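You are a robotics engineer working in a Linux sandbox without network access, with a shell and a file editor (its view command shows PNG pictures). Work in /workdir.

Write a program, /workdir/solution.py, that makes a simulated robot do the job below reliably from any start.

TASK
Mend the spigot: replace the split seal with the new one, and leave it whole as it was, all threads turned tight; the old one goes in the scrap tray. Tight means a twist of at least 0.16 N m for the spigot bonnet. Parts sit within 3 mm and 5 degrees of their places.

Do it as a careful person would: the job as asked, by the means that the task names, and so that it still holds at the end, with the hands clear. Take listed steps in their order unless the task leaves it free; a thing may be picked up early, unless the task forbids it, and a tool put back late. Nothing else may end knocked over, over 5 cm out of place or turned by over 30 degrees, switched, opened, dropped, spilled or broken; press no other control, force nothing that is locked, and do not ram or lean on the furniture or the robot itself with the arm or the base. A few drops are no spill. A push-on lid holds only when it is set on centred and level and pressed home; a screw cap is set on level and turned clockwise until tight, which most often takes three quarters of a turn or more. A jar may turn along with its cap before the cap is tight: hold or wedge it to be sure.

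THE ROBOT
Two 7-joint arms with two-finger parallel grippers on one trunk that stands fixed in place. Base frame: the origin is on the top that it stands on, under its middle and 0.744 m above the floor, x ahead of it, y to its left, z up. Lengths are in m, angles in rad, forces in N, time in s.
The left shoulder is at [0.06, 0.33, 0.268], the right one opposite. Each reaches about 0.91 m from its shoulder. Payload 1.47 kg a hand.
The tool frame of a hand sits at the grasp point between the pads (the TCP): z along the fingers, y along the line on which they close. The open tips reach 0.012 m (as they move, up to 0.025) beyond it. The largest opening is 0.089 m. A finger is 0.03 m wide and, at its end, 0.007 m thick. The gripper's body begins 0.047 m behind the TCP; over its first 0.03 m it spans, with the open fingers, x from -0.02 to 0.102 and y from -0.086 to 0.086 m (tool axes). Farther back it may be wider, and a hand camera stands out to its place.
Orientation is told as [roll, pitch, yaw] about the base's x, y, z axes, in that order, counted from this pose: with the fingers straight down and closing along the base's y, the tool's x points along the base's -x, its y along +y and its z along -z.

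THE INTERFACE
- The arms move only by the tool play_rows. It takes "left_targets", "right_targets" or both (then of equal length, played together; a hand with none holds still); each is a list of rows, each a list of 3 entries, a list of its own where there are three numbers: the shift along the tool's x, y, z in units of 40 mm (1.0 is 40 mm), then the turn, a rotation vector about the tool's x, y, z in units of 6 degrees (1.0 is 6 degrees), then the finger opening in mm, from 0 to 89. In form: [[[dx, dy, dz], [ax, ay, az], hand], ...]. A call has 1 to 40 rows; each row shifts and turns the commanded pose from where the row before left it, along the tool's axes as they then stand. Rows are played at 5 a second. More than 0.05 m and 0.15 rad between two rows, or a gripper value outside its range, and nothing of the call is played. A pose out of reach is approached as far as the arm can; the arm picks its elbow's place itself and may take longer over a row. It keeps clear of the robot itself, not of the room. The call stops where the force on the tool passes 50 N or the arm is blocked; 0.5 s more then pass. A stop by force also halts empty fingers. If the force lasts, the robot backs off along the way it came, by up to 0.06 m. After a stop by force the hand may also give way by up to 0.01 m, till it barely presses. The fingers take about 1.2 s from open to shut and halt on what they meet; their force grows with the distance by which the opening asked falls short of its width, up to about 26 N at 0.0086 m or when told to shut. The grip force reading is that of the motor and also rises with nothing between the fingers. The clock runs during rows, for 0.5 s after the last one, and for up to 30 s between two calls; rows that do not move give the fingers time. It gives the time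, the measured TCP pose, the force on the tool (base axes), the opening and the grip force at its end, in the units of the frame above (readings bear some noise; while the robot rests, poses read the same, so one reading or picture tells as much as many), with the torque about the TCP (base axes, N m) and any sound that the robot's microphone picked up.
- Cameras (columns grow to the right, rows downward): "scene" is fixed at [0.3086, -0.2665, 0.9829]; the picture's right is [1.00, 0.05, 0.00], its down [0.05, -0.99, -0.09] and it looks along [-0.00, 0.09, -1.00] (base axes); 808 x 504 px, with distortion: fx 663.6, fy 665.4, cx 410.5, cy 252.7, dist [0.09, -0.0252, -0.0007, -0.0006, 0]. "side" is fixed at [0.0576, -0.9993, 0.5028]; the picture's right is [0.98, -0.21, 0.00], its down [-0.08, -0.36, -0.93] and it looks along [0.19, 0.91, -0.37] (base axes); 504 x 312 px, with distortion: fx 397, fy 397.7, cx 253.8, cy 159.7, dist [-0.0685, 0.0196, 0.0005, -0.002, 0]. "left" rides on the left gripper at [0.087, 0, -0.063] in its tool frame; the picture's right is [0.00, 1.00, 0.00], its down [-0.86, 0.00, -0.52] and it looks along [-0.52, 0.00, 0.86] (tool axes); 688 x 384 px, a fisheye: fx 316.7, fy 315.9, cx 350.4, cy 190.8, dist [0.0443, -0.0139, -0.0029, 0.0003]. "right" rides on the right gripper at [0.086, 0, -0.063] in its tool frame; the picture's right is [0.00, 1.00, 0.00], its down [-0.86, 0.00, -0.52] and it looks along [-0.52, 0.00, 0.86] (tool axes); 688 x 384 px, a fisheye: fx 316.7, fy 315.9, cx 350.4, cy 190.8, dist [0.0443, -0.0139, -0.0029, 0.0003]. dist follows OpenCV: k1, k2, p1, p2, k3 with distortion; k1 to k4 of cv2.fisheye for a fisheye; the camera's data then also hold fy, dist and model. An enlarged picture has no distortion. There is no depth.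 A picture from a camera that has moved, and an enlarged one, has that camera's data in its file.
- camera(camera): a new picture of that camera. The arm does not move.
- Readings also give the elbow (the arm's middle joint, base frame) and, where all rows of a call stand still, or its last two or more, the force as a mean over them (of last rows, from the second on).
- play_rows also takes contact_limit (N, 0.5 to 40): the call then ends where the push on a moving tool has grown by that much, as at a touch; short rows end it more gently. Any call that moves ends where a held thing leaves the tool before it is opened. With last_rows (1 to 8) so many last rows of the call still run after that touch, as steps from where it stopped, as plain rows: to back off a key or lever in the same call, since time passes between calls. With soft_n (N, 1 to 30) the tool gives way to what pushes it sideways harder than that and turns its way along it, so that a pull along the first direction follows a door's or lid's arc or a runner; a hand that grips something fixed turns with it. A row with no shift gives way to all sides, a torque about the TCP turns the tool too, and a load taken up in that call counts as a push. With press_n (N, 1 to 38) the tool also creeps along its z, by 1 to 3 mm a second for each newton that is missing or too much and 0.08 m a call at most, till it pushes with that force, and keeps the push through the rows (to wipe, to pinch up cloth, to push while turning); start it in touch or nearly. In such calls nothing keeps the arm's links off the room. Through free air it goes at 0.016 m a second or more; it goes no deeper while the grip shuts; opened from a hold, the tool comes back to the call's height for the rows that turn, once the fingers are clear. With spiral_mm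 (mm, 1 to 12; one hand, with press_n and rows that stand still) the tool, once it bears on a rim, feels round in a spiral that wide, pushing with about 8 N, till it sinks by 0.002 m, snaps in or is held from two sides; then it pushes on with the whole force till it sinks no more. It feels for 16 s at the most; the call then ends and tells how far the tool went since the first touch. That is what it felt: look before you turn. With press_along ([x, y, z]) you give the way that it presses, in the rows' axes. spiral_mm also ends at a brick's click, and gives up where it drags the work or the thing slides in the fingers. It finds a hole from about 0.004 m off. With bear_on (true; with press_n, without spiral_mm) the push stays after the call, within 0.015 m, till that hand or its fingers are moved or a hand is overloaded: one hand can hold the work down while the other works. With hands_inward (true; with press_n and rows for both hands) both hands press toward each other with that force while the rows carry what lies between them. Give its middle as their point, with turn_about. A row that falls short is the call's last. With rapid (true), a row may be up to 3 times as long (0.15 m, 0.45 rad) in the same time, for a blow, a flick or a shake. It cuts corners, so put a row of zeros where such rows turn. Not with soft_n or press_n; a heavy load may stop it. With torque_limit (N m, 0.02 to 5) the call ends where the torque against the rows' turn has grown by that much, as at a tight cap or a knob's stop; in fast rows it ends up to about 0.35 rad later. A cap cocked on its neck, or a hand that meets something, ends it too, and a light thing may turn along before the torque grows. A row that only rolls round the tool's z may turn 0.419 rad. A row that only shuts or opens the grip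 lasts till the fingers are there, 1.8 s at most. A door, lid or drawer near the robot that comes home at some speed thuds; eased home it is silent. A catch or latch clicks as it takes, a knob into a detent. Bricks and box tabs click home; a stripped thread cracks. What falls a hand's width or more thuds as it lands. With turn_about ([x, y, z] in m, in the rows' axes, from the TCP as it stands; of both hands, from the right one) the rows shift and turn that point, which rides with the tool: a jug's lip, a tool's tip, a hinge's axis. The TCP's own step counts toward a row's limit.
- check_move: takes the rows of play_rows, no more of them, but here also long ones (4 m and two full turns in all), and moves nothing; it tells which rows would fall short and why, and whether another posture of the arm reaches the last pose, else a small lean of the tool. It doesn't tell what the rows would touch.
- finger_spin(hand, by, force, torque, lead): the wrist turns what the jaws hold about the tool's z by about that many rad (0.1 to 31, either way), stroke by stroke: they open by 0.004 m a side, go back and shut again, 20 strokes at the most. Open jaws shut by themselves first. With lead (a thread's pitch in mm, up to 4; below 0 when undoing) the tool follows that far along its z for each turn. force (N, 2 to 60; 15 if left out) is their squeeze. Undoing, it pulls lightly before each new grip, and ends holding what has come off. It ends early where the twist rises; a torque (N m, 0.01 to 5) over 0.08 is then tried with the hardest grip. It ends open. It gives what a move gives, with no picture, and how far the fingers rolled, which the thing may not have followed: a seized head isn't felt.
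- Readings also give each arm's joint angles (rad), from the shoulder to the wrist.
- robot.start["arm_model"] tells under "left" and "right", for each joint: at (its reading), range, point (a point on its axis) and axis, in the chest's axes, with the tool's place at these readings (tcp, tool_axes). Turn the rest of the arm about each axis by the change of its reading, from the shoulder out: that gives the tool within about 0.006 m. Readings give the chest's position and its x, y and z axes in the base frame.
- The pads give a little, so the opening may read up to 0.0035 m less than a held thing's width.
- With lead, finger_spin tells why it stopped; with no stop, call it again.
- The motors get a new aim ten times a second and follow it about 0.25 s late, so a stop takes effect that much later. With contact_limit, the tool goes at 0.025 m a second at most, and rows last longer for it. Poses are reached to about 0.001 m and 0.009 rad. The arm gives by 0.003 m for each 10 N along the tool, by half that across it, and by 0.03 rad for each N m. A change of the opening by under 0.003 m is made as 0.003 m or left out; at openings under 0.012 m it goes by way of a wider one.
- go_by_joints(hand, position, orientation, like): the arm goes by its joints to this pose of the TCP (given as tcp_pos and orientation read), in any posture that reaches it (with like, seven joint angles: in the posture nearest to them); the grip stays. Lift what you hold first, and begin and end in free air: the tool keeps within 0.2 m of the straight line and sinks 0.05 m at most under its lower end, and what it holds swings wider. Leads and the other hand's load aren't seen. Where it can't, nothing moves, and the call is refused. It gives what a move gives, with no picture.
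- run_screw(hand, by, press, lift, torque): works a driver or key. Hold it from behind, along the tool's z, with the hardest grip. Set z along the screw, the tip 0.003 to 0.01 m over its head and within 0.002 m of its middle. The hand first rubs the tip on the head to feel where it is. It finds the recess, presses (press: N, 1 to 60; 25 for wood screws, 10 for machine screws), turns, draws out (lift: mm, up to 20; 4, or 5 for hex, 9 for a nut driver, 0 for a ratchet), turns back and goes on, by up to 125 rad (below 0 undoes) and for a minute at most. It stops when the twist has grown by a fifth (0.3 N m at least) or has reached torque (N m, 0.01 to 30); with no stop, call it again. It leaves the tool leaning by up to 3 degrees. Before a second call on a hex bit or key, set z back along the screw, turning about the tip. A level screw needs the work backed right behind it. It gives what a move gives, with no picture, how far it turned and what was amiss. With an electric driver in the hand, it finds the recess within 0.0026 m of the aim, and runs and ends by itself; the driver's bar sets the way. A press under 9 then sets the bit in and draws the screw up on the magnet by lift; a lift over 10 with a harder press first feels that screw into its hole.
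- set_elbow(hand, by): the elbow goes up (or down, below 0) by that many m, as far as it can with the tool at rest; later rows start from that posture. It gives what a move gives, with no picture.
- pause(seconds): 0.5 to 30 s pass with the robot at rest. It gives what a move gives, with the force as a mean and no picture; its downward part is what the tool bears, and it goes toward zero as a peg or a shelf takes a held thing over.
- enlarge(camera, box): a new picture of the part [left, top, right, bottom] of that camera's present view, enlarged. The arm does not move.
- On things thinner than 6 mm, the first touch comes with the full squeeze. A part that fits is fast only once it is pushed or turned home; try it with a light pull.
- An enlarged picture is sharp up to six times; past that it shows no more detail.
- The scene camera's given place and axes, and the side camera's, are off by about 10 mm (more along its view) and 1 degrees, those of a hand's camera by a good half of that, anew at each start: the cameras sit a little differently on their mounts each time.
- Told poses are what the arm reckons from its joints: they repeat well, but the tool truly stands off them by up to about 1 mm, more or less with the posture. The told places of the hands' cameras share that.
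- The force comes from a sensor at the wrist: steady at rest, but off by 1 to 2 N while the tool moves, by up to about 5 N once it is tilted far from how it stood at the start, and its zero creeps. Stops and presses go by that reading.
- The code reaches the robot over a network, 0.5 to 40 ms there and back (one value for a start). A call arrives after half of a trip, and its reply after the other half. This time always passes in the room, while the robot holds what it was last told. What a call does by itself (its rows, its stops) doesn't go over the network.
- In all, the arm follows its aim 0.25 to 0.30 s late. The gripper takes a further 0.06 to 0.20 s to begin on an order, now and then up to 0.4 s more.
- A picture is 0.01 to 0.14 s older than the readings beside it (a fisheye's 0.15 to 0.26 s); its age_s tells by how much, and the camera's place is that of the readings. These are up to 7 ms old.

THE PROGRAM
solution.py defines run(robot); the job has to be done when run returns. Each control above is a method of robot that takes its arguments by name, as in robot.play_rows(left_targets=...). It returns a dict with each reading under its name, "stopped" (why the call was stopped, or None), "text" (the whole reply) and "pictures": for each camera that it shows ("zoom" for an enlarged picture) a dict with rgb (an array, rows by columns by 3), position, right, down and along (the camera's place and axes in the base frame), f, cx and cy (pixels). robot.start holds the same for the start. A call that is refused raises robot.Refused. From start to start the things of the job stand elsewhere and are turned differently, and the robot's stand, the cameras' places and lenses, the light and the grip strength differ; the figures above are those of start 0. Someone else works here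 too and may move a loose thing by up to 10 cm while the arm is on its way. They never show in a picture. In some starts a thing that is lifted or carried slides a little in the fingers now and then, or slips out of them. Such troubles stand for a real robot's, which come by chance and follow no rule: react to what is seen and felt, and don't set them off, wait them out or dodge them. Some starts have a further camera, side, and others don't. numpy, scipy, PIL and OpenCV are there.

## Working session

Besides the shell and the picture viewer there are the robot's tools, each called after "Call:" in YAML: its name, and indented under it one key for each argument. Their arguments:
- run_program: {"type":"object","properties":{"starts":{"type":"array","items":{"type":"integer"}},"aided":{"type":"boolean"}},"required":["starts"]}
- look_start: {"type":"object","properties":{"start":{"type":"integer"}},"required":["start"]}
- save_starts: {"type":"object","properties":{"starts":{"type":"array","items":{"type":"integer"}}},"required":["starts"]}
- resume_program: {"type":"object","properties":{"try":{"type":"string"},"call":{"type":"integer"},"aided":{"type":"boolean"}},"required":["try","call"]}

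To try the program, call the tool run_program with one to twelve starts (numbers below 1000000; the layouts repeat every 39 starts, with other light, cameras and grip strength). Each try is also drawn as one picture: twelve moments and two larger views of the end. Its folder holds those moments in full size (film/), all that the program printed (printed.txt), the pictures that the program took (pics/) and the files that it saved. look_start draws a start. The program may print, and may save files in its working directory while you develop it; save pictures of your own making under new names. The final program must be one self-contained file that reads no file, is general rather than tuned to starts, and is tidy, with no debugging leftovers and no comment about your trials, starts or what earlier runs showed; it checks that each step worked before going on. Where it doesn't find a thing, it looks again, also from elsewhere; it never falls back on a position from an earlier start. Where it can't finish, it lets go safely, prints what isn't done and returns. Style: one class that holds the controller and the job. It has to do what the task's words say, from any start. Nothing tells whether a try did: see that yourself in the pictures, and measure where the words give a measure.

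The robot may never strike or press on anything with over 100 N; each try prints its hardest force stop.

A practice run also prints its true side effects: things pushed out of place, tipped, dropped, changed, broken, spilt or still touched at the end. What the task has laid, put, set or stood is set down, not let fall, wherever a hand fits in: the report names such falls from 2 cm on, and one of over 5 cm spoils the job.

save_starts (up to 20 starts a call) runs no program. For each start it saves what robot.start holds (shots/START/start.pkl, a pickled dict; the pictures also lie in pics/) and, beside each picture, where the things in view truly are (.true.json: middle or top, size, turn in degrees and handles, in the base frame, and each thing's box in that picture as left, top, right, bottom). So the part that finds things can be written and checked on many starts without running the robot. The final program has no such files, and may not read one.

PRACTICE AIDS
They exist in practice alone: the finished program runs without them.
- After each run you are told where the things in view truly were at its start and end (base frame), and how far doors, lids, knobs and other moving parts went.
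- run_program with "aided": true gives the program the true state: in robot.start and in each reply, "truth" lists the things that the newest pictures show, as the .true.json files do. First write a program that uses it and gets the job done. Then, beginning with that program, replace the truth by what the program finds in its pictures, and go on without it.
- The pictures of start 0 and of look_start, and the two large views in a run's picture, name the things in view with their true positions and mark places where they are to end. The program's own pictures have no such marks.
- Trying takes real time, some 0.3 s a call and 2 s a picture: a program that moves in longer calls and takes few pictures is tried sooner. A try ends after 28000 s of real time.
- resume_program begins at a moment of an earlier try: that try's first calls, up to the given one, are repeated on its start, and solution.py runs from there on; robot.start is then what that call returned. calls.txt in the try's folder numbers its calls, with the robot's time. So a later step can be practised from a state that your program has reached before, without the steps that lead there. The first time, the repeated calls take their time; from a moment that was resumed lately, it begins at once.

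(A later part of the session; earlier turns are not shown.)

```bash
cd /workdir && sed -n 278,775p dev/p2.py
```

```text
        self.aim = self.tool()

    def choose_arm(self, *names):
        """Readies the arm and wrist posture that work best at these things, and parks the other arm.

        Returns whether that was a change. A flipped wrist reaches close to the arm's own base.
        """
        points = [self.poses[name][:3, 3] + {"spigot": 0.1, "bonnet": 0.027}.get(name, 0.055) * UP
                  for name in names if name in self.poses]
        before = self.hand, self.flipped, self.opening
        costs = {}
        for self.hand, self.flipped, self.opening in product(self.shoulders, (False, True), [0.04]):
            cost = 0.9 * self.flipped - 1.8 * (before[:2] == (self.hand, self.flipped))
            for point in points:
                poses = self.poses_over(point)
                cost += (self.strain(poses, [*PARTS, "neck", "tray"]) + 6 * slants(poses)).min()
            costs[self.hand, self.flipped] = cost
        self.hand, self.flipped, self.opening = before
        hand, flipped = min(costs, key=costs.get)
        if (hand, flipped) == before[:2]:
            return False
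        other = "left" if hand == "right" else "right"
        self.select(other)
        if min(norm((point - self.shoulders[other])[:2]) for point in points) < 0.4:
            self.take_posture(0.52, 1.41 * np.sign(self.shoulders[other][1]), [1.6, -0.2, -3.0, 1.3, 0, 1.64, 0])
        elif min(norm((point - self.aim[:3, 3])[:2]) for point in points) < 0.65:
            self.take_posture(0.32, 0.0, [0, -0.5, 0, 2.0, 0, 1.64, 0])
        self.select(hand, flipped)
        if flipped:
            self.take_posture(0.28, 0.0, [0, 0, 0, 1.6, 3.0, -1.54, 0])
        elif abs(self.read("joint angles")[[2, 4]]).max() > 2:
            self.take_posture(0.32, 0.0, [0, -0.5, 0, 2.0, 0, 1.64, 0])
        return True

    # ------------------------------------------------------------ looking

    def look(self, point=None, width=0.0):
        """A new view from the working hand; enlarged to a width about a point, if given."""
        mount = self.mounts.get(self.hand, np.eye(4))
        if point is None:
            view = self.lens = make_view(self.call("camera", camera=self.hand)["pictures"][self.hand], mount)
            view.on_tool = inv(self.tool()) @ view.pose
            self.chart(view)
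        else:
            local = carry(inv(self.tool() @ self.lens.on_tool), point)
            half = np.clip(0.5 * width * self.lens.focal[0] / norm(local), 70, self.lens.size[1] / 2)
            middle = np.clip(project(self.lens, local), half, self.lens.size - half)
            box = np.r_[middle - half, middle + half].round().astype(int).tolist()
            picture = self.call("enlarge", camera=self.hand, box=box)["pictures"]["zoom"]
            view = make_view(picture, mount, self.lens.green)
        view.fingers = finger_shape(self.read("finger_gap")), self.tool()
        return view

    def chart(self, view):
        """Notes where the view shows bare table, and how far each place is from unknown things."""
        steep = unit(view.pose[:3, 3] - self.cells)[..., 2] > 0.45
        self.bare |= steep & (colour_of(view, self.cells, GREEN) > 0.6)
        known = self.bare.copy()
        discs = [(shoulder, 0.115) for shoulder in self.shoulders.values()] + [(0 * UP, 0.08)]
        for name, pose in self.poses.items():
            discs.append((carry(pose, (0.027 * (name == "spigot"), 0, 0.025)), 0.035 if name in PARTS else 0.085))
        for centre, radius in discs:
            known |= norm(self.cells[..., :2] - centre[:2], axis=-1) < radius
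        known = cv2.medianBlur(known.astype(np.uint8), 5)
        self.room = 0.005 * (distance_transform_edt(known) - distance_transform_edt(1 - known))

    def look_up(self, chart, points):
        indices = (points[..., :2] - self.cells[0, 0, :2]) / 0.005
        return map_coordinates(chart, np.moveaxis(indices, -1, 0), order=1, mode="nearest")

    def poses_over(self, point, distance=0.0):
        """Tool poses, upright and leaning, that point at a place from this distance."""
        leans = [(0, 0), *0.17 * circle(8)[:, :2], *0.35 * circle(12)[:, :2], *0.52 * circle(12)[:, :2]]
        stances = np.array([[*point, swivel, *lean] for swivel in np.linspace(-2.8, 2.8, 17) for lean in leans])
        return self.poses_of(stances) @ frame(-distance * UP)

    def hover(self, point, distance, unlike=()):
        """Brings the hand over a place, if it can with a swivel unlike the given ones. Returns its swivel."""
        poses = self.poses_over(point, distance)
        swivels = self.stances_of(poses)[:, 3]
        costs = 2 * slants(poses) + sum(0.5 * np.exp(-abs(wrap(swivels - other))) for other in unlike)
        return self.stances_of(self.approach(poses, costs))[0, 3]

    def in_front(self, view, name):
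        """What may hide the named thing in a view, as (model, pose in the camera's frame)."""
        things = [(SHAPES["spigot"], self.poses["spigot"]), view.fingers]
        if self.held not in (None, name):
            things.append((SHAPES[self.held], self.tool() @ self.in_hand))
        if "bonnet" not in (self.held, name):
            things.append((SHAPES["bonnet"], self.poses["bonnet"]))
        return [(model, inv(view.pose) @ pose) for model, pose in things]

    def measure(self, name, view, pose, spread, axes=np.eye(4)):
        """Refines a pose by shifts and turns along the given axes. Returns it and how well it fits."""
        model, others, to_camera = SHAPES[name], self.in_front(view, name), inv(view.pose)

        def place(x):
            return moved(pose, axes[:3, :3] @ x[:3], axes[:3, :3] @ x[3:])

        x, share = fit_edges([view], lambda x, _: [(model, to_camera @ place(x), 1)] + [(*o, 0) for o in others],
                             np.maximum(spread, 1e-6), model.spacing * np.array([2, 1.4, 1, 0.7, 0.4]))
        seen = to_camera @ place(x)
        colours = outline_scores(view, model, seen, np.zeros((1, 3)), 0.0012, others)[0]
        shown = in_picture(view, project(view, carry(seen, model.points[visible_edges(model, seen, others)[0]])))
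        whole = shown.sum() / max(1, len(visible_edges(model, seen)[0]))
        return place(x), float(share * ramp(colours, 0, 0.2) * ramp(whole, 0, 0.8 if name in PARTS else 0.5))

    def spot_spigot(self, view, centre, radius):
        """The spigot's rough pose, by its red lever on a dark body over a pale plate; or None."""
        rests = [frame(BONNET.home * UP, angle * UP) for angle in angles(6) / 2]
        levers = []
        for _, pose in spot(view, SHAPES["bonnet"], rests, centre, radius, 12):
            if all(norm(pose[:3, 3] - other[:3, 3]) > 0.02 for other in levers):
                levers.append(pose)
        shifts, to_camera = grid(0.002, 0.004, 0.004, 0), inv(view.pose)
        best, found = 0.19, None
        for lever, angle in product(levers[:5], angles(48)):
            pose = frame(lever[:3, 3] - BONNET.home * UP, angle * UP)
            scores = outline_scores(view, SHAPES["spigot"], to_camera @ pose, shifts @ view.pose[:3, :3], 0.003,
                                    [(SHAPES["bonnet"], to_camera @ lever)])
            if scores.max() > best:
                best, found = scores.max(), moved(pose, shifts[scores.argmax()])
        return found

    def first_views(self):
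        """Views in which to seek the spigot: those of the start, then new ones with the arms swung about."""
        for camera in ("scene", "left", "right", "side"):
            if camera in self.robot.start["pictures"]:
                yield make_view(self.robot.start["pictures"][camera])
        for azimuth, hand in product((0.0, 0.9, -0.7), self.shoulders):
            self.select(hand)
            side = np.sign(self.shoulders[hand][1])
            self.take_posture(0.32, azimuth * side, [-azimuth, -0.5, 0, 2.0, 0, 1.64, 0])
            for camera in ("scene", hand):
                yield make_view(self.call("camera", camera=camera)["pictures"][camera])

    def find_spigot(self):
        for view in self.overviews:
            pose = self.spot_spigot(view, np.array([0.2, 0, self.table]), 1.2)
            if pose is not None:
                break
        else:
            raise RuntimeError("no camera shows the spigot")
        self.hand = None
        self.poses = {"spigot": pose, "bonnet": moved(pose, BONNET.home * UP)}
        self.cells = (pose[:3, 3] + grid(0.005, 0.6, 0.6, 0)).reshape(241, 241, 3)
        self.bare = np.zeros(self.cells.shape[:2], bool)
        for name in ("tray", "new seal"):
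            found = spot(view, SHAPES[name], self.rests(name), pose[:3, 3], 0.3, 30 if name in PARTS else 3)
            if found and found[0][0] > 0.2:
                self.poses[name] = found[0][1]
        self.chart(view)

    def calibrate_on_fingers(self):
        """A first measure of how the hand camera sits, from where it shows the fingers."""
        self.look()
        view = self.look(self.aim[:3, 3], 0.13)
        (model, tool), shifts = view.fingers, grid(0.0015, 0.018, 0.018, 0.027)
        pose = inv(view.told) @ tool
        pose = moved(pose, shifts[outline_scores(view, model, pose, shifts, 0.001).argmax()])
        x, share = fit_edges([view], lambda x, _: [(model, moved(pose, x), 1)], [0.005] * 3,
                             (0.003, 0.002, 0.001, 0.0006))
        if share > 0.22:
            self.mounts[self.hand] = inv(view.told) @ tool @ inv(moved(pose, x))

    def measure_spigot(self):
        """Fits the spigot, and with it the hand camera's mount, to close views from several sides."""
        self.set_fingers(0.056)
        centre = self.poses["spigot"][:3, 3]
        self.hover(centre + 0.1 * UP, 0.19)
        self.calibrate_on_fingers()
        capped = self.on_spigot("bonnet")
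        if self.lever_heading is None:
            pose = self.spot_spigot(self.look(), centre, 0.1)
            if pose is None:
                raise RuntimeError("the hand camera does not show the spigot")
            self.poses.update(spigot=pose, bonnet=moved(pose, BONNET.home * UP))
        spigot, bonnet = self.poses["spigot"], self.poses["bonnet"]
        views, swivels = [], []
        for _ in range(3):
            swivels.append(self.hover(spigot[:3, 3] + 0.1 * UP, 0.09, swivels))
            self.look()
            views.append(self.look(spigot[:3, 3] + 0.1 * UP, 0.21))

        def place(x):
            return moved(spigot, x[6:9], x[9] * UP), moved(bonnet, x[6:9], (x[9] + x[10]) * UP)

        def arrange(x, view):
            to_camera = inv(view.pose @ frame(x[:3], x[3:6]))
            things = [*zip([SHAPES["spigot"], SHAPES["bonnet"]][:1 + capped], place(x)), view.fingers]
            return [(model, to_camera @ pose, 1) for model, pose in things]

        doubt = 0.01 if self.lever_heading is None else 0.00003
        x, share = fit_edges(views, arrange, [0.003] * 3 + [0.01] * 3 + [0.01, 0.01, doubt, 0.1, 0.05],
                             (0.008, 0.006, 0.004, 0.003, 0.002, 0.001, 0.0007, 0.0007))
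        if share < 0.5:
            raise RuntimeError("the spigot's edges do not fit its model")
        self.mounts[self.hand] = inv(views[0].told) @ views[0].pose @ frame(x[:3], x[3:6])
        self.poses["spigot"] = place(x)[0]
        self.table = self.cells[..., 2] = self.poses["spigot"][2, 3]
        if capped:
            self.poses["bonnet"] = place(x)[1]
        if self.lever_heading is None:
            self.lever_heading = bearing(self.poses["bonnet"][:3, 0])

    def on_spigot(self, name):
        offset = self.poses[name][:3, 3] - self.poses["spigot"][:3, 3]
        return bool(norm(offset[:2]) < 0.012 and offset[2] > 0.04)

    def in_tray(self, point):
        return "tray" in self.poses and bool((abs(carry(inv(self.poses["tray"]), point)[:2]) < (0.04, 0.05)).all())

    def floor(self, point):
        """Height of the table, or of the tray's floor or the spigot's plate, under a point."""
        x, y, _ = carry(inv(self.poses["spigot"]), point)
        return self.table + 0.004 * (self.in_tray(point) or (-0.03 < x < 0.085 and abs(y) < 0.044))

    def rests(self, name, fallen=False):
        """The ways in which a thing can stand on a level top, or lie there if it has fallen."""
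        if not fallen:
            headings = {"tray": angles(12) / 2, "bonnet": angles(16)}.get(name, [0.0])
            return [frame(turn=heading * UP) for heading in headings]
        sides = []
        for roll in angles(8 if name == "bonnet" else 1):
            tilted = [frame(turn=(0, tilt, 0)) @ frame(turn=roll * UP) for tilt in np.arange(1.45, 2.1, 0.01)]
            tilted = [moved(pose, -carry(pose, SHAPES[name].points)[:, 2].min() * UP) for pose in tilted]
            sides.append(min(tilted, key=lambda pose: carry(pose, PARTS[name].centre * UP)[2]))
        return [frame(turn=angle * UP) @ side for angle in angles(24) for side in sides]

    def sightings(self, name, view, centre, radius, expected):
        """Poses (with how well they fit, the best first) at which a view shows a loose thing."""
        def refine(pose, tilt=0.0):
            tilt = max(tilt, 0.2 * (lies(pose) and name == "bonnet"))
            turn = 0.2 * (lies(pose) or "seal" not in name)
            if name in PARTS:
                lowest = carry(pose, SHAPES[name].points)[:, 2].min()
                pose = moved(pose, (self.floor(carry(pose, 0.012 * UP)) - lowest) * UP)
            return self.measure(name, view, pose, [0.005, 0.005, 0, tilt, tilt, turn])[::-1]

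        found = [refine(pose) for pose in expected]
        centre = np.r_[centre[:2], self.table]
        for fallen in (False, True)[:1 + (name in PARTS)]:
            if all(fit < 0.8 for fit, _ in found):
                count = (12 if fallen else 40) if name == "new seal" else 4
                guesses = spot(view, SHAPES[name], self.rests(name, fallen), centre, radius, count)
                found += [refine(pose) for _, pose in guesses[:6]]
        found.sort(key=lambda pair: -pair[0])
        if name in PARTS and found and found[0][0] < (0.8 if lies(found[0][1]) else FOUND[name]):
            tipped = [refine(pose, 0.2) for _, pose in found[:6]]  # it may rest on some edge
            found += [(fit - 0.1, pose) for fit, pose in tipped]
        return sorted(found, key=lambda pair: -pair[0])

    def confirm(self, name, pose):
        """Notes the thing's pose if an enlarged picture shows it about there. Returns whether it does."""
        model = SHAPES[name]
        mark = carry(pose, model.mark)
        view = self.look(mark, 0.1 + model.mark_size)
        fit, pose = self.sightings(name, view, mark, 0.03 + model.mark_size / 2, [pose])[0]
        unmoved = name in self.poses and abs(pose - self.poses[name])[:3, 2:].max() < 0.003
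        found = fit > FOUND[name] - 0.12 * unmoved
        if found:
            self.poses[name] = pose
        return found

    def sight(self, name, centre):
        """Looks for a thing around a place, from where the hand is. Returns whether it was found."""
        view, last = self.look(), self.poses.get(name)
        fitted = last is not None and self.on_spigot(name)
        if fitted and self.shows_on_spigot(name, view):
            return True
        tried = []
        for fit, pose in self.sightings(name, view, centre, 0.3, [] if fitted or last is None else [last]):
            mark = carry(pose, SHAPES[name].mark)
            if fit > 0.35 and len(tried) < 3 and all(norm(mark - other) > 0.02 for other in tried):
                tried.append(mark)
                if self.confirm(name, pose):
                    return True
        dropped_there = last is not None and norm((last - self.poses["spigot"])[:2, 3]) < 0.03
        if dropped_there and self.shows_on_spigot(name, view):
            self.poses[name] = moved(self.poses["spigot"], PARTS[name].home * UP)
            return True
        return False

    def shows_on_spigot(self, name, view):
        height, span = (0.125, 0.01) if name == "bonnet" else (RIM, 0.006)
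        points = self.poses["spigot"][:3, 3] + height * UP + grid(0.001, span, span, 0)
        return colour_of(view, points, SHAPES[name].colour).mean() > 0.25

    def shows_in_tray(self):
        """Whether the hand camera shows the split seal's colour inside the tray."""
        points = carry(self.poses["tray"], grid(0.001, 0.04, 0.05, 0) + 0.015 * UP)
        return colour_of(self.look(), points, TAN).mean() > 0.02

    def shows_bare(self, point):
        """Whether the hand camera shows bare table around a point, as far as the hand and its load let it."""
        view = self.look()
        points = carry(inv(view.pose), point + grid(0.004, 0.028, 0.028, 0))
        unseen = ~in_picture(view, project(view, points))
        for model, pose in self.in_front(view, "tray"):
            for planes in model.planes:
                unseen |= covered(carry(inv(pose), points), inv(pose)[:3, 3], planes - [0, 0, 0, 0.002])
        return np.maximum(colour_at(view, project(view, points), GREEN), unseen).mean() > 0.8

    def locate(self, name):
        """Finds a thing anew: where it was last seen, then from higher up, then all around."""
        spigot, held = self.poses["spigot"][:3, 3], self.held
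        last = np.r_[self.poses.get(name, self.poses["spigot"])[:2, 3], self.table]
        around = [p for p in np.vstack([last + 0.15 * circle(5), last + 0.33 * circle(8)])
                  if self.look_up(self.room, np.linspace(spigot, p)).min() > -0.015]
        swivels = []
        for point, height in [(last, 0.2), (last, 0.3), (spigot, 0.3)] + [(p, 0.34) for p in around]:
            try:
                swivels.append(self.hover(point, height, swivels[-2:]))
            except RuntimeError:
                if self.held != held:
                    raise
            if self.sight(name, point):
                return
        raise RuntimeError(f"the {name} is nowhere to be seen")

    def get_ready(self, name, *places):
        """Finds a part, with the arm that suits both it and the places where it is needed."""
        self.locate(name)
        if self.choose_arm(name, *places):
            self.measure_spigot()
            self.locate(name)

    # ------------------------------------------------------------ picking and placing

    def grips(self, name, pose, leans=(0,), endwise=False):
        """Tool poses that take a part as it stands, or as it lies: then by its thick end or by both ends."""
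        part = PARTS[name]
        turns = np.radians([70, 90, 110, -70, -90, -110] if endwise else [0, 180])
        headings = bearing(pose[:3, 2]) + turns if lies(pose) else bearing(pose[:3, 0]) + angles(48)
        poses = []
        for heading, lean in product(headings, np.radians(leans)):
            turn = frame(turn=heading * UP) @ DOWNWARD @ frame(turn=(0, lean, 0))
            slant = norm(np.cross(turn[:3, 2], pose[:3, 2]))
            tips = carry(pose, ((0.003 if lies(pose) else part.tips) + 0.015 * slant) * UP)
            if endwise:
                tips = carry(pose, part.height / 2 * UP) + 0.015 * turn[:3, 2]
            if lies(pose):
                tips[2] = self.floor(tips) + 0.003 + 0.015 * abs(np.sin(lean))
            poses.append(moved(turn, tips) @ frame(-tip_reach(part.width) * UP))
        return np.array(poses)

    def open_for(self, name):
        """Opens the fingers for a loose part. Returns the grips on it, and what speaks against each.

        A grip along the part's axis is best. One by its two ends serves where it lies in a cramped place.
        """
        pose, part = self.poses[name], PARTS[name]
        self.set_fingers(part.width + 0.02)
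        if not lies(pose):
            goals = self.grips(name, pose, np.linspace(-37.5, 37.5, 11))
            return goals, 3 * slants(inv(pose) @ goals)
        goals, endwise = (self.grips(name, pose, range(-60, 61, 10), way) for way in (False, True))
        if self.effort(goals, [name]).min() < self.effort(endwise, [name]).min() + (0.7 if part is SEAL else 5):
            return goals, slants(goals) if name == "split seal" else askew(goals, pose)
        self.set_fingers(part.height + 0.02)
        return endwise, 0.5 * slants(endwise) + abs(endwise[:, :3, 0] @ pose[:3, 2])

    def lower(self, goal):
        if self.line(goal, 0.005, contact_limit=6):
            raise RuntimeError("the hand touched something on its way down")

    def close_on(self, name):
        self.set_fingers(0.0)
        part, in_hand = PARTS[name], inv(self.tool()) @ self.poses[name]
        across = 2 * part.radius if lies(self.poses[name]) else part.width
        if abs(self.read("finger_gap") - (part.height if abs(in_hand[1, 2]) > 0.7 else across)) > 0.004:
            raise RuntimeError(f"the fingers did not close on the {name}")
        in_hand[1, 3] = -in_hand[1, 2] * part.height / 2  # the fingers centre the part
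        self.held, self.in_hand = name, in_hand

    def release(self):
        """Opens the fingers just clear of the part, where it is."""
        if abs(self.aim - self.tool())[2, 3] > 0.003:
            self.line(self.tool())  # unbends the arm, so that it does not spring
        if self.held:
            self.poses[self.held], self.held = self.tool() @ self.in_hand, None
        self.set_fingers(min(0.089, round(float(self.read("finger_gap")) + 0.016, 3)))

    def pick_up(self, name, cost=lambda goals: 0.0):
        """Takes a loose part, once a close look confirms its place; cost adds to the rating of the grips."""
        part = PARTS[name]
        ends = np.outer([0, part.height], UP)
        for _ in range(3):
            before = carry(self.poses[name], ends)
            goals, costs = self.open_for(name)
            goal = self.approach(goals, costs + cost(goals), part.height - part.tips + 0.025, [name])
            if not self.confirm(name, self.poses[name]):
                break
            shifts = carry(self.poses[name], ends) - before
            if norm(shifts, axis=1).max() < 0.003:
                self.lower(moved(goal, shifts.mean(0)))
                self.close_on(name)
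                return self.rise()
        raise RuntimeError(f"the {name} is no longer where it was")

    def check_hold(self):
        """Looks whether the part has slid down in the fingers, and allows for it. Returns how far."""
        tool = self.tool()
        pose = tool @ self.in_hand
        view = self.look(carry(pose, PARTS[self.held].height / 2 * UP), 0.11)
        fits = [self.measure(self.held, view, moved(pose, -slide * UP), [0.0001, 0.001, 0.003, 0, 0, 0], tool)
                for slide in (0, 0.003, 0.006, 0.009, 0.012)]
        seen, fit = max(fits, key=lambda pair: pair[1])
        slide = pose[2, 3] - seen[2, 3]
        slide *= slide > 0.0015 and fit > 0.12
        self.in_hand = inv(tool) @ moved(pose, -slide * UP)
        if slide > 0.008:
            raise RuntimeError(f"the {self.held} has slid too far in the fingers")
        return slide

    def fetch(self, name, places):
        """Takes a part with a grip that suits one of these poses of it, and the bonnet by two of its twelve flats.

        A part that lies, or can only be taken far aslant, is first stood elsewhere.
        """
        def cost(goals):
            grips = inv(self.poses[name]) @ goals
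            strains = np.min([self.strain(place @ grips, [*PARTS, "neck"]) for place in places], axis=0)
            off_flats = abs(np.cos(6 * bearing(grips[:, :3, 1]))) * (slants(grips) < 0.7) * (name == "bonnet")
            return np.where(slants(grips) < 0.42, strains, 1) + 1.2 * off_flats

        for _ in range(4):
            self.pick_up(name, cost)
            if slants(self.in_hand) < 0.42:
                return
            self.put_on_table()
            self.get_ready(name, "spigot", "spigot")
        raise RuntimeError(f"the {name} cannot be taken from above")

    def holds_at(self, point, rest=np.eye(4)):
        """Tool poses that rest the held part on a point in this way, turned to all headings."""
        return np.array([frame(point, angle * UP) for angle in angles(48)]) @ rest @ inv(self.in_hand)

    def set_down(self, goal):
        """Lowers the held part till it touches, lets go and lifts the hand."""
        self.lower(moved(goal, 0.018 * UP))
        if not self.line(moved(goal, -0.01 * UP), 0.0015, contact_limit=3):
            raise RuntimeError(f"the {self.held} met nothing to stand on")
        self.release()
        self.rise()

    def free_spots(self):
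        """Places on the bare table near the spigot with room around them, the best first."""
        points = self.cells[::3, ::3].reshape(-1, 3)
        points = points[norm(points - self.poses["spigot"][:3, 3], axis=1) < 0.35]
        posts = self.posts()
        space = np.minimum(self.look_up(0.005 * distance_transform_edt(self.bare), points),
                           (norm(points[:, None, :2] - posts[:, :2], axis=2) - posts[:, 2]).min(1))
        points, space = points[space > 0.03], space[space > 0.03]
        costs = norm(points - self.poses["spigot"][:3, 3], axis=1) + 12 * np.maximum(0.075 - space, 0)
        for swivel in np.linspace(-1.9, 1.9, 5):
            stances = np.c_[points + 0.027 * UP, np.tile([swivel, 0, 0], (len(points), 1))]
            costs += 0.2 * np.minimum(self.strain(self.poses_of(stances)), 1.5)
        spots = []
        for point in points[np.argsort(costs)]:
            if all(norm(point - other) > 0.04 for other in spots):
                spots.append(point)
        return spots[:6]

    def ways_to_put(self, point):
        """Tool poses that put the held part on a point, and what speaks against each.

        A part held well aslant may be let go a little tipped, for it rights itself. One that was found
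        lying may be laid down again, so that the next grip can come from its top end.
        """
        name, found = self.held, self.poses[self.held]
        axis = unit(np.cross(self.in_hand[2, :3], -UP))
        for tip in [0.0, 0.13, 0.26] if slants(self.in_hand) > 0.55 else [0.0]:
            goals = self.holds_at(point, frame(PARTS[name].radius * np.sin(tip) * UP, tip * axis))
            yield from ((goal, tip) for goal in goals[slants(goals) < 1.05])
        if lies(found):
            for goal in self.holds_at(point, moved(found, -np.r_[found[:2, 3], self.floor(found[:3, 3])]))[::2]:
                pose = goal @ self.in_hand
                grips = self.grips(name, pose, (-60, -50, -40, 40, 50, 60))
                yield goal, 0.7 + (self.effort(grips) + askew(grips, pose)).min()

    def put_on_table(self):
        """Puts the held part on a spot that the hand camera shows to be bare."""
        for _ in range(6):
            options = [(goal, cost + 0.06 * rank) for rank, point in enumerate(self.free_spots())
                       for goal, cost in self.ways_to_put(point)]
            if not options:
                break
            goal = self.approach(*map(np.array, zip(*options)), 0.09)
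            point = np.r_[carry(goal @ self.in_hand, 0.02 * UP)[:2], self.table]
            if self.shows_bare(point):
                return self.set_down(goal)
            self.bare &= norm(self.cells - point, axis=-1) > 0.03
        raise RuntimeError(f"there is no free place for the {self.held}")

    def put_in_tray(self):
        for _ in range(4):
            self.locate("tray")
```

```bash
cd /workdir && cat dev/p1.py; cat dev/dbg.py
```

```text
"""Mends the spigot: bonnet off, split seal into the scrap tray, new seal in, bonnet back on tight.

Things are found by colour and outline, then measured by fitting solid models to the edges in the
hand camera's pictures. Poses are 4 x 4 matrices in the base frame; shapes are drawn up in mm.
"""
import re
from itertools import product
from types import SimpleNamespace

import cv2
import numpy as np
from numpy.linalg import inv, norm
from scipy.ndimage import distance_transform_edt, gaussian_filter, map_coordinates, maximum_filter
from scipy.spatial import ConvexHull
from scipy.spatial.transform import Rotation

UP = np.array([0.0, 0.0, 1.0])
TURN = 2 * np.pi
GREEN, PALE, WHITE, DARK, RED, YELLOW, TAN = range(7)
DOWNWARD = np.diag([1.0, -1.0, -1.0, 1.0])

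# Heights above the table (m): the spigot's rim, the bonnet's foot as it meets the thread, the hand on its way.
RIM, THREAD_START, TRAVEL = 0.084, 0.079, 0.175
PITCH, THREAD = 0.002, 3 * TURN - 0.05  # m a turn, and rad from the thread's start to tight
TIGHT, FIRM = 0.235, 0.4  # N m: safely over the 0.16 that the task asks for, and the most that is sought
PRESS = 41  # N, enough for the stiffest push fit
GIVE = 0.00015  # m for each N across the tool
LEANS = np.linspace(-22.5, 22.5, 7)  # degrees by which a grip may lean where the spigot is far off or hemmed in

# A part's size and gripped width, its foot's height when home, and how far from its foot
# its weight is centred and the finger tips stay (m).
SEAL = SimpleNamespace(height=0.043, radius=0.011, width=0.012, home=0.058, centre=0.016, tips=0.0285)
BONNET = SimpleNamespace(height=0.062, radius=0.020, width=0.040, home=0.073, centre=0.030, tips=0.003)
PARTS = {"new seal": SEAL, "split seal": SEAL, "bonnet": BONNET}
# The share of a thing's edges that have to fit a picture for it to count as found.
FOUND = {"new seal": 0.6, "split seal": 0.55, "bonnet": 0.68, "tray": 0.48}


# ---------------------------------------------------------------- geometry

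def frame(position=(0, 0, 0), turn=(0, 0, 0)):
    pose = np.eye(4)
    pose[:3, :3] = Rotation.from_rotvec(turn).as_matrix()
    pose[:3, 3] = position
    return pose


def carry(pose, points):
    return np.asarray(points) @ pose[:3, :3].T + pose[:3, 3]


def moved(pose, shift=(0, 0, 0), turn=(0, 0, 0)):
    """The pose shifted, and turned about its own origin, along the outer frame's axes."""
    return frame(pose[:3, 3] + shift, turn) @ frame(-pose[:3, 3]) @ pose


def lies(pose):
    return pose[2, 2] < 0.7


def slants(poses):
    """The angles by which the poses' z axes are off straight down."""
    return np.arccos(np.clip(-poses[..., 2, 2], -1, 1))


def askew(grips, pose):
    """How hard these grips make it to stand a lying part up."""
    return np.interp(slants(inv(pose) @ grips), [0.65, 1.2, 1.3], [0, 0.9, 1.7]) + 0.25 * slants(grips)


def likeness(stances, other):
    return np.exp(-norm((stances - other) / [0.03, 0.03, 0.03, 0.5, 0.15, 0.15], axis=1))


def unit(vectors):
    return vectors / np.maximum(norm(vectors, axis=-1, keepdims=True), 1e-12)


def wrap(angle):
    return (angle + np.pi) % TURN - np.pi


def bearing(vector):
    return np.arctan2(vector[..., 1], vector[..., 0])


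def angles(count):
    return np.arange(count) * TURN / count


def circle(count):
    return np.c_[np.cos(angles(count)), np.sin(angles(count)), np.zeros(count)]


def grid(step, *spans):
    """Offsets in steps, out to the given span along each axis."""
    axes = [np.arange(-round(span / step), round(span / step) + 1) * step for span in spans]
    return np.stack(np.meshgrid(*axes, indexing="ij"), -1).reshape(-1, len(spans))


# ---------------------------------------------------------------- shapes

def block(xs, ys, zs):
    return np.array(list(product(xs, ys, zs)), float)


def turned(*profile):
    """Corners of a round solid about z, from its (radius, height) pairs."""
    return np.vstack([radius * circle(32) + height * UP for radius, height in profile])


def shape(*solids, mark=(0, 0, 0), mark_size=20, spacing=2.0):
    """Joins convex solids, each (colour, corners), into points along their edges.

    The mark is the middle of a patch of the first solid's colour, by which the thing is spotted.
    """
    rows, planes = [], []
    for index, (colour, corners) in enumerate(solids):
        hull = ConvexHull(corners)
        normals = hull.equations[:, :3]
        planes.append(np.unique(hull.equations.round(5), axis=0) / [1, 1, 1, 1000])
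        for face, k in product(range(len(normals)), range(3)):
            other = hull.neighbors[face, k]
            if other > face and normals[face] @ normals[other] < 0.9995:
                a, b = corners[hull.simplices[face, [k - 1, k - 2]]]
                count = max(1, round(norm(b - a) / spacing))
                rows += [[*(a + (b - a) * (i + 0.5) / count) / 1000, *unit(b - a),
                          *normals[face], *normals[other], index, colour] for i in range(count)]
    rows = np.array(rows)
    return SimpleNamespace(
        points=rows[:, :3], tangents=rows[:, 3:6], faces=rows[:, 6:12].reshape(-1, 2, 3),
        owners=rows[:, 12].astype(int), colours=rows[:, 13].astype(int), planes=planes,
        colour=solids[0][0], mark=np.array(mark) / 1000, mark_size=mark_size / 1000, spacing=spacing / 1000)


def seal_shape(colour):
    return shape((colour, turned((8.2, 0), (9.6, 1.6), (11, 22))), (colour, turned((6, 22), (6, 42), (5, 43))),
                 mark=(0, 0, 20), spacing=1.5)


def tip_reach(gap):
    """How far the finger tips stand beyond the TCP: they swing on 55 mm links."""
    return np.sqrt(0.055 ** 2 - (gap / 2 - 0.009) ** 2) - 0.030


def finger_shape(gap):
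    half, tip = 500 * gap, 1000 * tip_reach(gap)
    layers = [((-15, 14.5), (0.1, 2), -1.3), ((-15, 15.5), (2, 7), -0.8), ((-8, 8), (7, 14), -11.3)]
    return shape(*[(DARK, block(xs, side * (half + np.array(ys)), (tip - 60, tip + end)))
                   for side in (-1, 1) for xs, ys, end in layers], spacing=1.5)


SHAPES = {
    "spigot": shape(
        (DARK, turned((14.8, 44.7), (14.8, 84))),
        (DARK, turned((7.3, 22.4), (10, 46))),
        (DARK, turned((9.8, 0), (9.8, 50))[:, ::-1] + 56.3 * UP),
        (DARK, turned((15.6, 48), (15.6, 56.2))[:, ::-1] + 56.3 * UP),
        (PALE, block((-29.6, 84.6), (-44.4, 44.4), (3.5, 4.1))),
        (PALE, block((18.3, 41.6), (-66.4, 66.4), (2.5, 3))),
        (PALE, block((56.2, 59.6), (-27.6, 27.6), (4.1, 83.8))), spacing=3.0),
    "bonnet": shape(
        (RED, np.vstack([block((-5, 5), (-8, 8), [32.3]), block((-5.5, -0.3), (-11, 11), [61.7])])),
        (DARK, turned((20, 0), (20, 21.6))),
        (DARK, turned((10.9, 21.6), (10.9, 32.3))), mark=(-1.5, 0, 50), mark_size=16),
    "new seal": seal_shape(WHITE),
    "split seal": seal_shape(TAN),
    "tray": shape((YELLOW, np.vstack([turned((5, 0), (8.7, 21))[::2] + corner
                                      for corner in block((-36, 36), (-46, 46), [0])])),
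                  mark=(0, 0, 11), mark_size=90, spacing=4.0),
}


# ---------------------------------------------------------------- vision

def ramp(values, low, high):
    return np.clip((values - low) / (high - low), 0, 1)


def table_colour(log, usual=None):
    """The green of the table in a picture of log colours, or the usual one if it shows none like that."""
    patches = cv2.resize(log, None, fx=1 / 8, fy=1 / 8, interpolation=cv2.INTER_AREA).reshape(-1, 3)
    plain = patches[(np.ptp(patches, axis=1) < 0.35) & (patches[:, 1] > np.log(60))]
    plain = plain if len(plain) > 20 else patches
    greenness = plain @ [-0.5, 1, -0.5]
    green = np.median(plain[greenness >= np.percentile(greenness, 97) - 0.04], axis=0)
    return green if usual is None or norm(np.diff(green - usual)) < 0.05 else usual


def colour_classes(log):
    """How well each pixel fits each colour class, from its log colour against that of the table."""
    r, g, b = log.transpose(2, 0, 1)
    tint, warmth = g - (r + b) / 2, r - b
    hue = tint - 0.3 * warmth
    neutral = ramp(abs(warmth - 0.07), 0.35, 0.2)
    return np.stack([
        ramp(abs(tint), 0.07, 0.04) * ramp(abs(warmth), 0.25, 0.15) * ramp(g, -0.9, -0.6),
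        neutral * ramp(g - 4 * tint, -0.2, 1.1),
        neutral * (0.6 * ramp(tint, -0.015, -0.06) * ramp(g, -0.9, -0.5) + 0.4 * ramp(g, -0.1, 0.5)),
        ramp(g, -0.25, -0.7) * ramp(warmth, 0.6, 0.35),
        ramp(r - g, 0.35, 0.6) * ramp(g - b, 0.4, 0.2),
        ramp(warmth, 0.3, 0.5) * ramp(hue, -0.24, -0.18) * ramp(tint, -0.03, 0.03),
        ramp(warmth, 0.45, 0.65) * ramp(hue, -0.19, -0.25) * ramp(tint, -0.25, -0.15),
    ], -1)


def project(view, local):
    """Pixels at which a view shows points given in its camera's frame."""
    x, y, z = np.moveaxis(local, -1, 0)
    radius = np.hypot(x, y) + 1e-12
    if view.model == "fisheye":
        angle = np.arctan2(radius, z)
        spread = angle * np.polyval([*view.dist[::-1], 1], np.minimum(angle, 1.5) ** 2)
    else:
        spread = radius / np.maximum(z, 1e-4)
        if view.model:
            spread = spread * np.polyval([*view.dist[1::-1], 1], np.minimum(spread, 1.0) ** 2)
    return np.stack([x, y], -1) * (spread / radius)[..., None] * view.focal + view.centre


def in_picture(view, pixels, border=0):
    return ((pixels >= border) & (pixels <= view.size - 1 - border)).all(-1)


def colour_at(view, pixels, colours):
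    """Class values at these pixels; zero outside the picture."""
    column, row = np.moveaxis(np.clip(pixels.round(), 0, view.size - 1).astype(int), -1, 0)
    return view.classes[row, column, colours] * in_picture(view, pixels)


def colour_of(view, points, colour):
    """Class values that a view shows at these points of the room."""
    return colour_at(view, project(view, carry(inv(view.pose), points)), colour)


def covered(points, eye, planes):
    """Which points the convex solid with these planes hides from the eye."""
    start = points @ planes[:, :3].T + planes[:, 3]
    rate = start - (planes[:, :3] @ eye + planes[:, 3]) + 1e-12
    enter = np.where(rate > 0, start / rate, 0).max(1, initial=0)
    leave = np.where(rate < 0, start / rate, 1).min(1, initial=1)
    return (leave - enter) * norm(points - eye, axis=1) > 0.0004


def visible_edges(model, pose, others=()):
    """Edge points that the camera sees of a model posed in its frame, and which are on an outline."""
    eye = inv(pose)[:3, 3]
    front = np.einsum("ni,nki->nk", eye - model.points, model.faces) > 0
    outline = front[:, 0] != front[:, 1]
    seen = np.flatnonzero(outline | front.all(1) & (model.faces.prod(1).sum(1) < 0.6))
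    for index, planes in enumerate(model.planes):
        seen = seen[(model.owners[seen] == index) | ~covered(model.points[seen], eye, planes)]
    for other, its_pose in others:
        to_other = inv(its_pose)
        for planes in other.planes:
            seen = seen[~covered(carry(to_other @ pose, model.points[seen]), to_other[:3, 3], planes)]
    return seen, outline[seen]


def edge_pixels(view, model, pose, seen):
    """Pixels of edge points, and the outward normals of the edges there."""
    points = model.points[seen]
    outward = np.cross(model.tangents[seen], unit(points - inv(pose)[:3, 3]))
    outward *= np.sign((outward * model.faces[seen].sum(1)).sum(1, keepdims=True))
    here, ahead, outside = (project(view, carry(pose, points + 1e-4 * step))
                            for step in (0, model.tangents[seen], outward))
    normals = unit(ahead - here)[:, ::-1] * [1, -1]
    return here, normals * np.where((normals * (outside - here)).sum(1, keepdims=True) < 0, -1, 1)


def outline_scores(view, model, pose, shifts, band, others=()):
    """For each shift of the pose, how well the model's colours end at its outline (up to 1)."""
    seen, outline = visible_edges(model, pose, others)
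    seen = seen[outline]
    seen = seen[::1 + len(seen) // 150]
    if len(seen) < 8:
        return np.zeros(len(shifts))
    pixels, normals = edge_pixels(view, model, pose, seen)
    points, colours = carry(pose, model.points[seen]), model.colours[seen]
    slopes = (project(view, points + 1e-4 * np.eye(3)[:, None]) - pixels) / 1e-4
    pixels = pixels + np.tensordot(shifts, slopes, 1)
    step = normals * max(1.5, band * view.focal[0] / norm(points.mean(0)))
    contrast = colour_at(view, pixels - step, colours) - colour_at(view, pixels + step, colours)
    contrast *= 0.6 * in_picture(view, pixels + step) + 0.4 * colour_at(view, pixels + 2 * step, GREEN)
    weights = np.bincount(colours)[colours] ** -0.8
    return contrast @ weights / weights.sum()


def nearest_edges(view, pixels, normals, reach):
    """Offset along each normal to the strongest edge within reach pixels, and its strength."""
    steps = np.arange(-round(2 * reach) - 2, round(2 * reach) + 3) / 2
    lines = (pixels[:, None] + steps[:, None] * normals[:, None]).astype(np.float32)
    profiles = cv2.remap(view.image, lines, None, cv2.INTER_LINEAR, borderMode=cv2.BORDER_REPLICATE)
    slopes = norm(profiles[:, 2:] - profiles[:, :-2], axis=2)
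    before, middle, after, steps = slopes[:, :-2], slopes[:, 1:-1], slopes[:, 2:], steps[2:-2]
    peaks = middle * (middle >= before) * (middle >= after)
    offsets = steps + 0.25 * (before - after) / np.minimum(before - 2 * middle + after, -1e-6)
    best = np.arange(len(pixels)), (peaks * np.exp(-(steps / reach) ** 2)).argmax(1)
    return offsets[best] * (peaks[best] > 0), peaks[best]


def fit_edges(views, arrange, spread, reaches):
    """Finds the numbers x, each about zero give or take its spread, that lay models on their edges.

    arrange(x, view) lists (model, pose in the camera's frame, weight); a model of weight zero only
    hides others. Returns x and the share of the outlines that then lies on edges.
    """
    spread = np.array(spread, float)
    x, share = np.zeros(len(spread)), 0.0
    for reach in reaches:
        slopes, misses, weights, outlines = [], [], [], []
        for view in views:
            placed = arrange(x, view)
            nudged = [arrange(x + step, view) for step in 1e-5 * np.eye(len(x))]
            for index, (model, pose, weight) in enumerate(placed):
                if not weight:
                    continue
                seen, outline = visible_edges(model, pose, [p[:2] for p in placed if p[0] is not model])
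                pixels, normals = edge_pixels(view, model, pose, seen)
                keep = in_picture(view, pixels, 3)
                if not keep.any():
                    continue
                points, pixels, normals = model.points[seen[keep]], pixels[keep], normals[keep]
                scale = max(2.0, reach * view.focal[0] / norm(carry(pose, points.mean(0))))
                offsets, strengths = nearest_edges(view, pixels, normals, scale)
                moves = [project(view, carry(other[index][1], points)) - pixels for other in nudged]
                slopes.append((np.array(moves) * normals).sum(2).T / 1e-5 / scale)
                misses.append(offsets / scale)
                weights.append(weight * ramp(strengths, 3, 20))
                outlines.append(np.where(strengths > 4, 1, -1) * (outline | (model.colours[seen] != DARK))[keep])
        if not slopes:
            return x, 0.0
        slopes, misses, weights, outlines = map(np.concatenate, (slopes, misses, weights, outlines))
        trust = weights
        for _ in range(8):
            step = np.linalg.solve(slopes.T * trust @ slopes + np.diag(spread ** -2),
                                   slopes.T * trust @ misses - x / spread ** 2)
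            left = misses - slopes @ step
            trust = weights / (1 + (left / 0.4) ** 2) ** 2
        x = x + step
        share = np.sum((outlines > 0) & (abs(left) < 0.5)) / max(45, np.count_nonzero(outlines))
    return x, share


def spot(view, model, rests, centre, radius, count=5):
    """Likely poses of a thing that rests, in one of the given ways, on the level through centre.

    Returns (score, pose) pairs, the best first.
    """
    to_camera, eye = inv(view.pose), view.pose[:3, 3]
    cell = max(0.003, model.mark_size / 12)
    points = centre + grid(cell, radius, radius, 0) + carry(rests[0], model.mark)[2] * UP
    side = round(len(points) ** 0.5)
    patch = colour_at(view, project(view, carry(to_camera, points)), model.colour).reshape(side, side)
    blur = 0.3 * model.mark_size / cell
    blobs = gaussian_filter(patch, blur) - gaussian_filter(patch, 2 * blur)
    blobs = (blobs * (blobs == maximum_filter(blobs, round(4 * blur)))).ravel()
    span = 0.008 + 0.2 * model.mark_size
    shifts = grid(span / 7, span, span, 0)
    found = []
    for index in [i for i in np.argsort(-blobs)[:count] if blobs[i] > 0.04]:
        ray = points[index] - eye
        for rest in rests:
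            mark = carry(rest, model.mark)
            pose = moved(rest, eye + ray * (centre[2] + mark[2] - eye[2]) / ray[2] - mark)
            scores = outline_scores(view, model, to_camera @ pose, shifts @ view.pose[:3, :3], span / 7)
            found.append((scores.max(), moved(pose, shifts[scores.argmax()])))
    return sorted(found, key=lambda pair: -pair[0])


def make_view(picture, mount=np.eye(4), green=None):
    """A picture with its camera's data; mount is how the camera truly sits against its told pose."""
    told = frame(picture["position"])
    told[:3, :3] = Rotation.from_matrix(np.c_[picture["right"], picture["down"], picture["along"]]).as_matrix()
    image = cv2.GaussianBlur(picture["rgb"].astype(np.float32), (0, 0), 0.8)
    log = np.log(image + 6)
    green = table_colour(log, green)
    return SimpleNamespace(
        image=image, green=green, classes=colour_classes(log - green), size=np.array(image.shape[1::-1]),
        focal=np.array([picture["f"], picture.get("fy", picture["f"])]),
        centre=np.array([picture["cx"], picture["cy"]]),
        model=picture.get("model"), dist=picture.get("dist"), told=told, pose=told @ mount)


# ===== debug wrapper
import time, traceback, pickle, functools
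np.set_printoptions(precision=4, suppress=True, linewidth=220, legacy="1.25")
def log(*a):
    open("log.txt", "a").write(" ".join(str(x) for x in a) + "\n")
def mm(v): return (np.asarray(v) * 1000).round(1)
_fit = fit_edges
def fit_edges(views, arrange, spread, *a):
    x, share = _fit(views, arrange, spread, *a)
    if len(x) != 6: log("      fit", mm(x), round(share, 2))
    return x, share
class Dbg(SpigotMender):
    truth = {}; n = 0; views = []; arms = []
    def call(self, control, **kw):
        try: r = super().call(control, **kw)
        except RuntimeError as e:
            log("   REFUSED", e); raise
        Dbg.n += 1
        for t in r.get("truth") or []:
            if "centre" in t: self.truth[t["name"]] = dict(t, at=Dbg.n)
        h = self.hand
        if control == "check_move":
            if "short" in r["text"]: log(f"   #{self.n} check", re.sub(r"(\d+), [\d, ]+", r"\1.. ", r["text"], 1)[:170])
        elif control not in ("camera", "enlarge"):
            opt = {k: v for k, v in kw.items() if "targets" not in k and k not in ("hand", "position", "orientation")}
            st = self.stances_of(self.tool())[0]
            self.arms.append(dict(n=self.n, hand=h, flipped=self.flipped, tool=self.tool(), elbow=r[h + "_elbow"], joints=r[h + "_joint angles"], leant="leant" in r["text"]))
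            extra = " | ".join(l for l in r["text"].split("\n") if not l.startswith(("left_", "right_", "chest", "t:")) and "joints allow" not in l)
            extra = re.sub(r"stopped in row (\d+) \(\w+ hand\): (the force on the tool changed by as much as was asked|the torque grew by the amount asked)[^|]*", r"STOP\1 ", extra)
            log(f"   #{self.n} t={r['t']} n={len(kw.get(h + '_targets', []))} {opt or ''} xy={mm(st[:2])} h={mm(st[2] - self.table)} sw={st[3]:.2f} ln={norm(st[4:]):.2f} F={r[h + '_ft_force']} Tz={r[h + '_torque'][2]} gap={mm(r[h + '_finger_gap'])} gf={r[h + '_grasp_force']} {extra[:200]}")
        else:
            self.pic = next(iter(r["pictures"].values()))
        return r
    def tru(self, name):
        t = self.truth.get({"bonnet": "spigot bonnet", "tray": "scrap tray"}.get(name, name))
        return t if t and t["at"] == Dbg.n else None
    def err(self, name, pose):
        t = self.tru(name)
        if not t: return ""
        c = carry(pose, (PARTS[name].height / 2 if name in PARTS else 0.011) * UP)
        return f"ERR {mm(c - t['centre'])} yaw {np.degrees(wrap(bearing(pose[:3, 0]) - np.radians(t['yaw']))):.0f} truetilt {t.get('tilt')}"
    def look(self, *a, **k):
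        v = super().look(*a, **k)
        self.views.append(dict(n=self.n, pic={k: x for k, x in self.pic.items() if k != "rgb"}, key=int(self.pic["rgb"].sum()), tool=self.tool(), gap=float(self.read("finger_gap")), mount=inv(v.told) @ v.pose,
                               poses={k: p.copy() for k, p in self.poses.items()}, held=self.held, in_hand=self.in_hand, table=self.table, hand=self.hand, flipped=self.flipped, truth={k: t for k, t in self.truth.items() if t["at"] == Dbg.n}))
        return v
    def sightings(self, name, view, centre, radius, expected):
        t0 = time.time(); f = super().sightings(name, view, centre, radius, expected)
        self.views[-1].setdefault("asks", []).append((name, np.array(centre), radius, expected))
        log(f"   #{self.n} sight {name} r={radius}", [round(a, 2) for a, _ in f[:4]], *((mm(f[0][1][:3, 3]), "tilt", round(np.degrees(np.arccos(np.clip(f[0][1][2, 2], -1, 1)))), self.err(name, f[0][1])) if f else (self.tru(name),)), f"{time.time() - t0:.1f}s")
        return f
    def check_hold(self):
        before, name = self.in_hand, self.held
        slide = super().check_hold(); t = self.tru(name); mid = PARTS[name].height / 2 * UP
        self.views[-1]["hold"] = True
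        log(f"   #{self.n} hold {name} slide", mm(slide), *(("TRUE-shift", mm(carry(inv(self.tool()), t["centre"]) - carry(before, mid)), "tilt", t["tilt"]) if t else ()))
        return slide
    def measure(self, *a):
        out = super().measure(*a); self.fits.append(out); return out
    fits = []
    def check_bonnet(self):
        self.fits = []
        try: super().check_bonnet()
        finally:
            out = max(self.fits, key=lambda p: p[1])
            log(f"   #{self.n} FINAL bonnet dz", mm(out[0][2, 3] - self.table - BONNET.home), "dyaw", np.degrees(wrap(bearing(out[0][:3, 0]) - self.lever_heading)).round(1), "fit", round(out[1], 2), self.err("bonnet", out[0]))
    def measure_spigot(self):
        super().measure_spigot()
        log("   SPIGOT", mm(self.poses["spigot"][:3, 3]), self.err("bonnet", self.poses["bonnet"]), "mount", mm(self.mounts[self.hand][:3, 3]), self.hand, self.flipped)
    def feel_axis(self):
        super().feel_axis(); log("      axis", mm(self.poses["spigot"][:2, 3]))
def traced(name):
    def f(self, *a, **k):
        if name != "shows_on_spigot": log(name, *[x for x in a if isinstance(x, (str, int))])
        try: out = getattr(SpigotMender, name)(self, *a, **k)
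        except RuntimeError as e:
            log("!!", name, e); raise
        if out is not None and name in ("swivel_range", "choose_arm", "shows_on_spigot", "shows_in_tray", "press_stem"): log("   ->", name, np.round(np.array(out, float), 4))
        if name == "enter": log("   -> enter foot", mm(self.foot_height()))
        return out
    return f
for _n in "survey choose_arm locate pick_up set_down put_on_table swivel_range unscrew take_off_bonnet scrap_split_seal seat_new_seal screw_on_bonnet press_stem pull_seal tighten enter shows_on_spigot shows_in_tray put_in_tray".split():
    if hasattr(SpigotMender, _n): setattr(Dbg, _n, traced(_n))
def run(robot):
    m = Dbg(robot)
    try: m.run()
    except Exception:
        log(traceback.format_exc()); print(traceback.format_exc()[-200:])
    pickle.dump(dict(arms=m.arms, views=m.views, bare=m.bare, room=m.room, origin=None if m.cells is None else m.cells[0, 0], poses=m.poses, shoulders=m.shoulders), open("dbg.pkl", "wb"))
```

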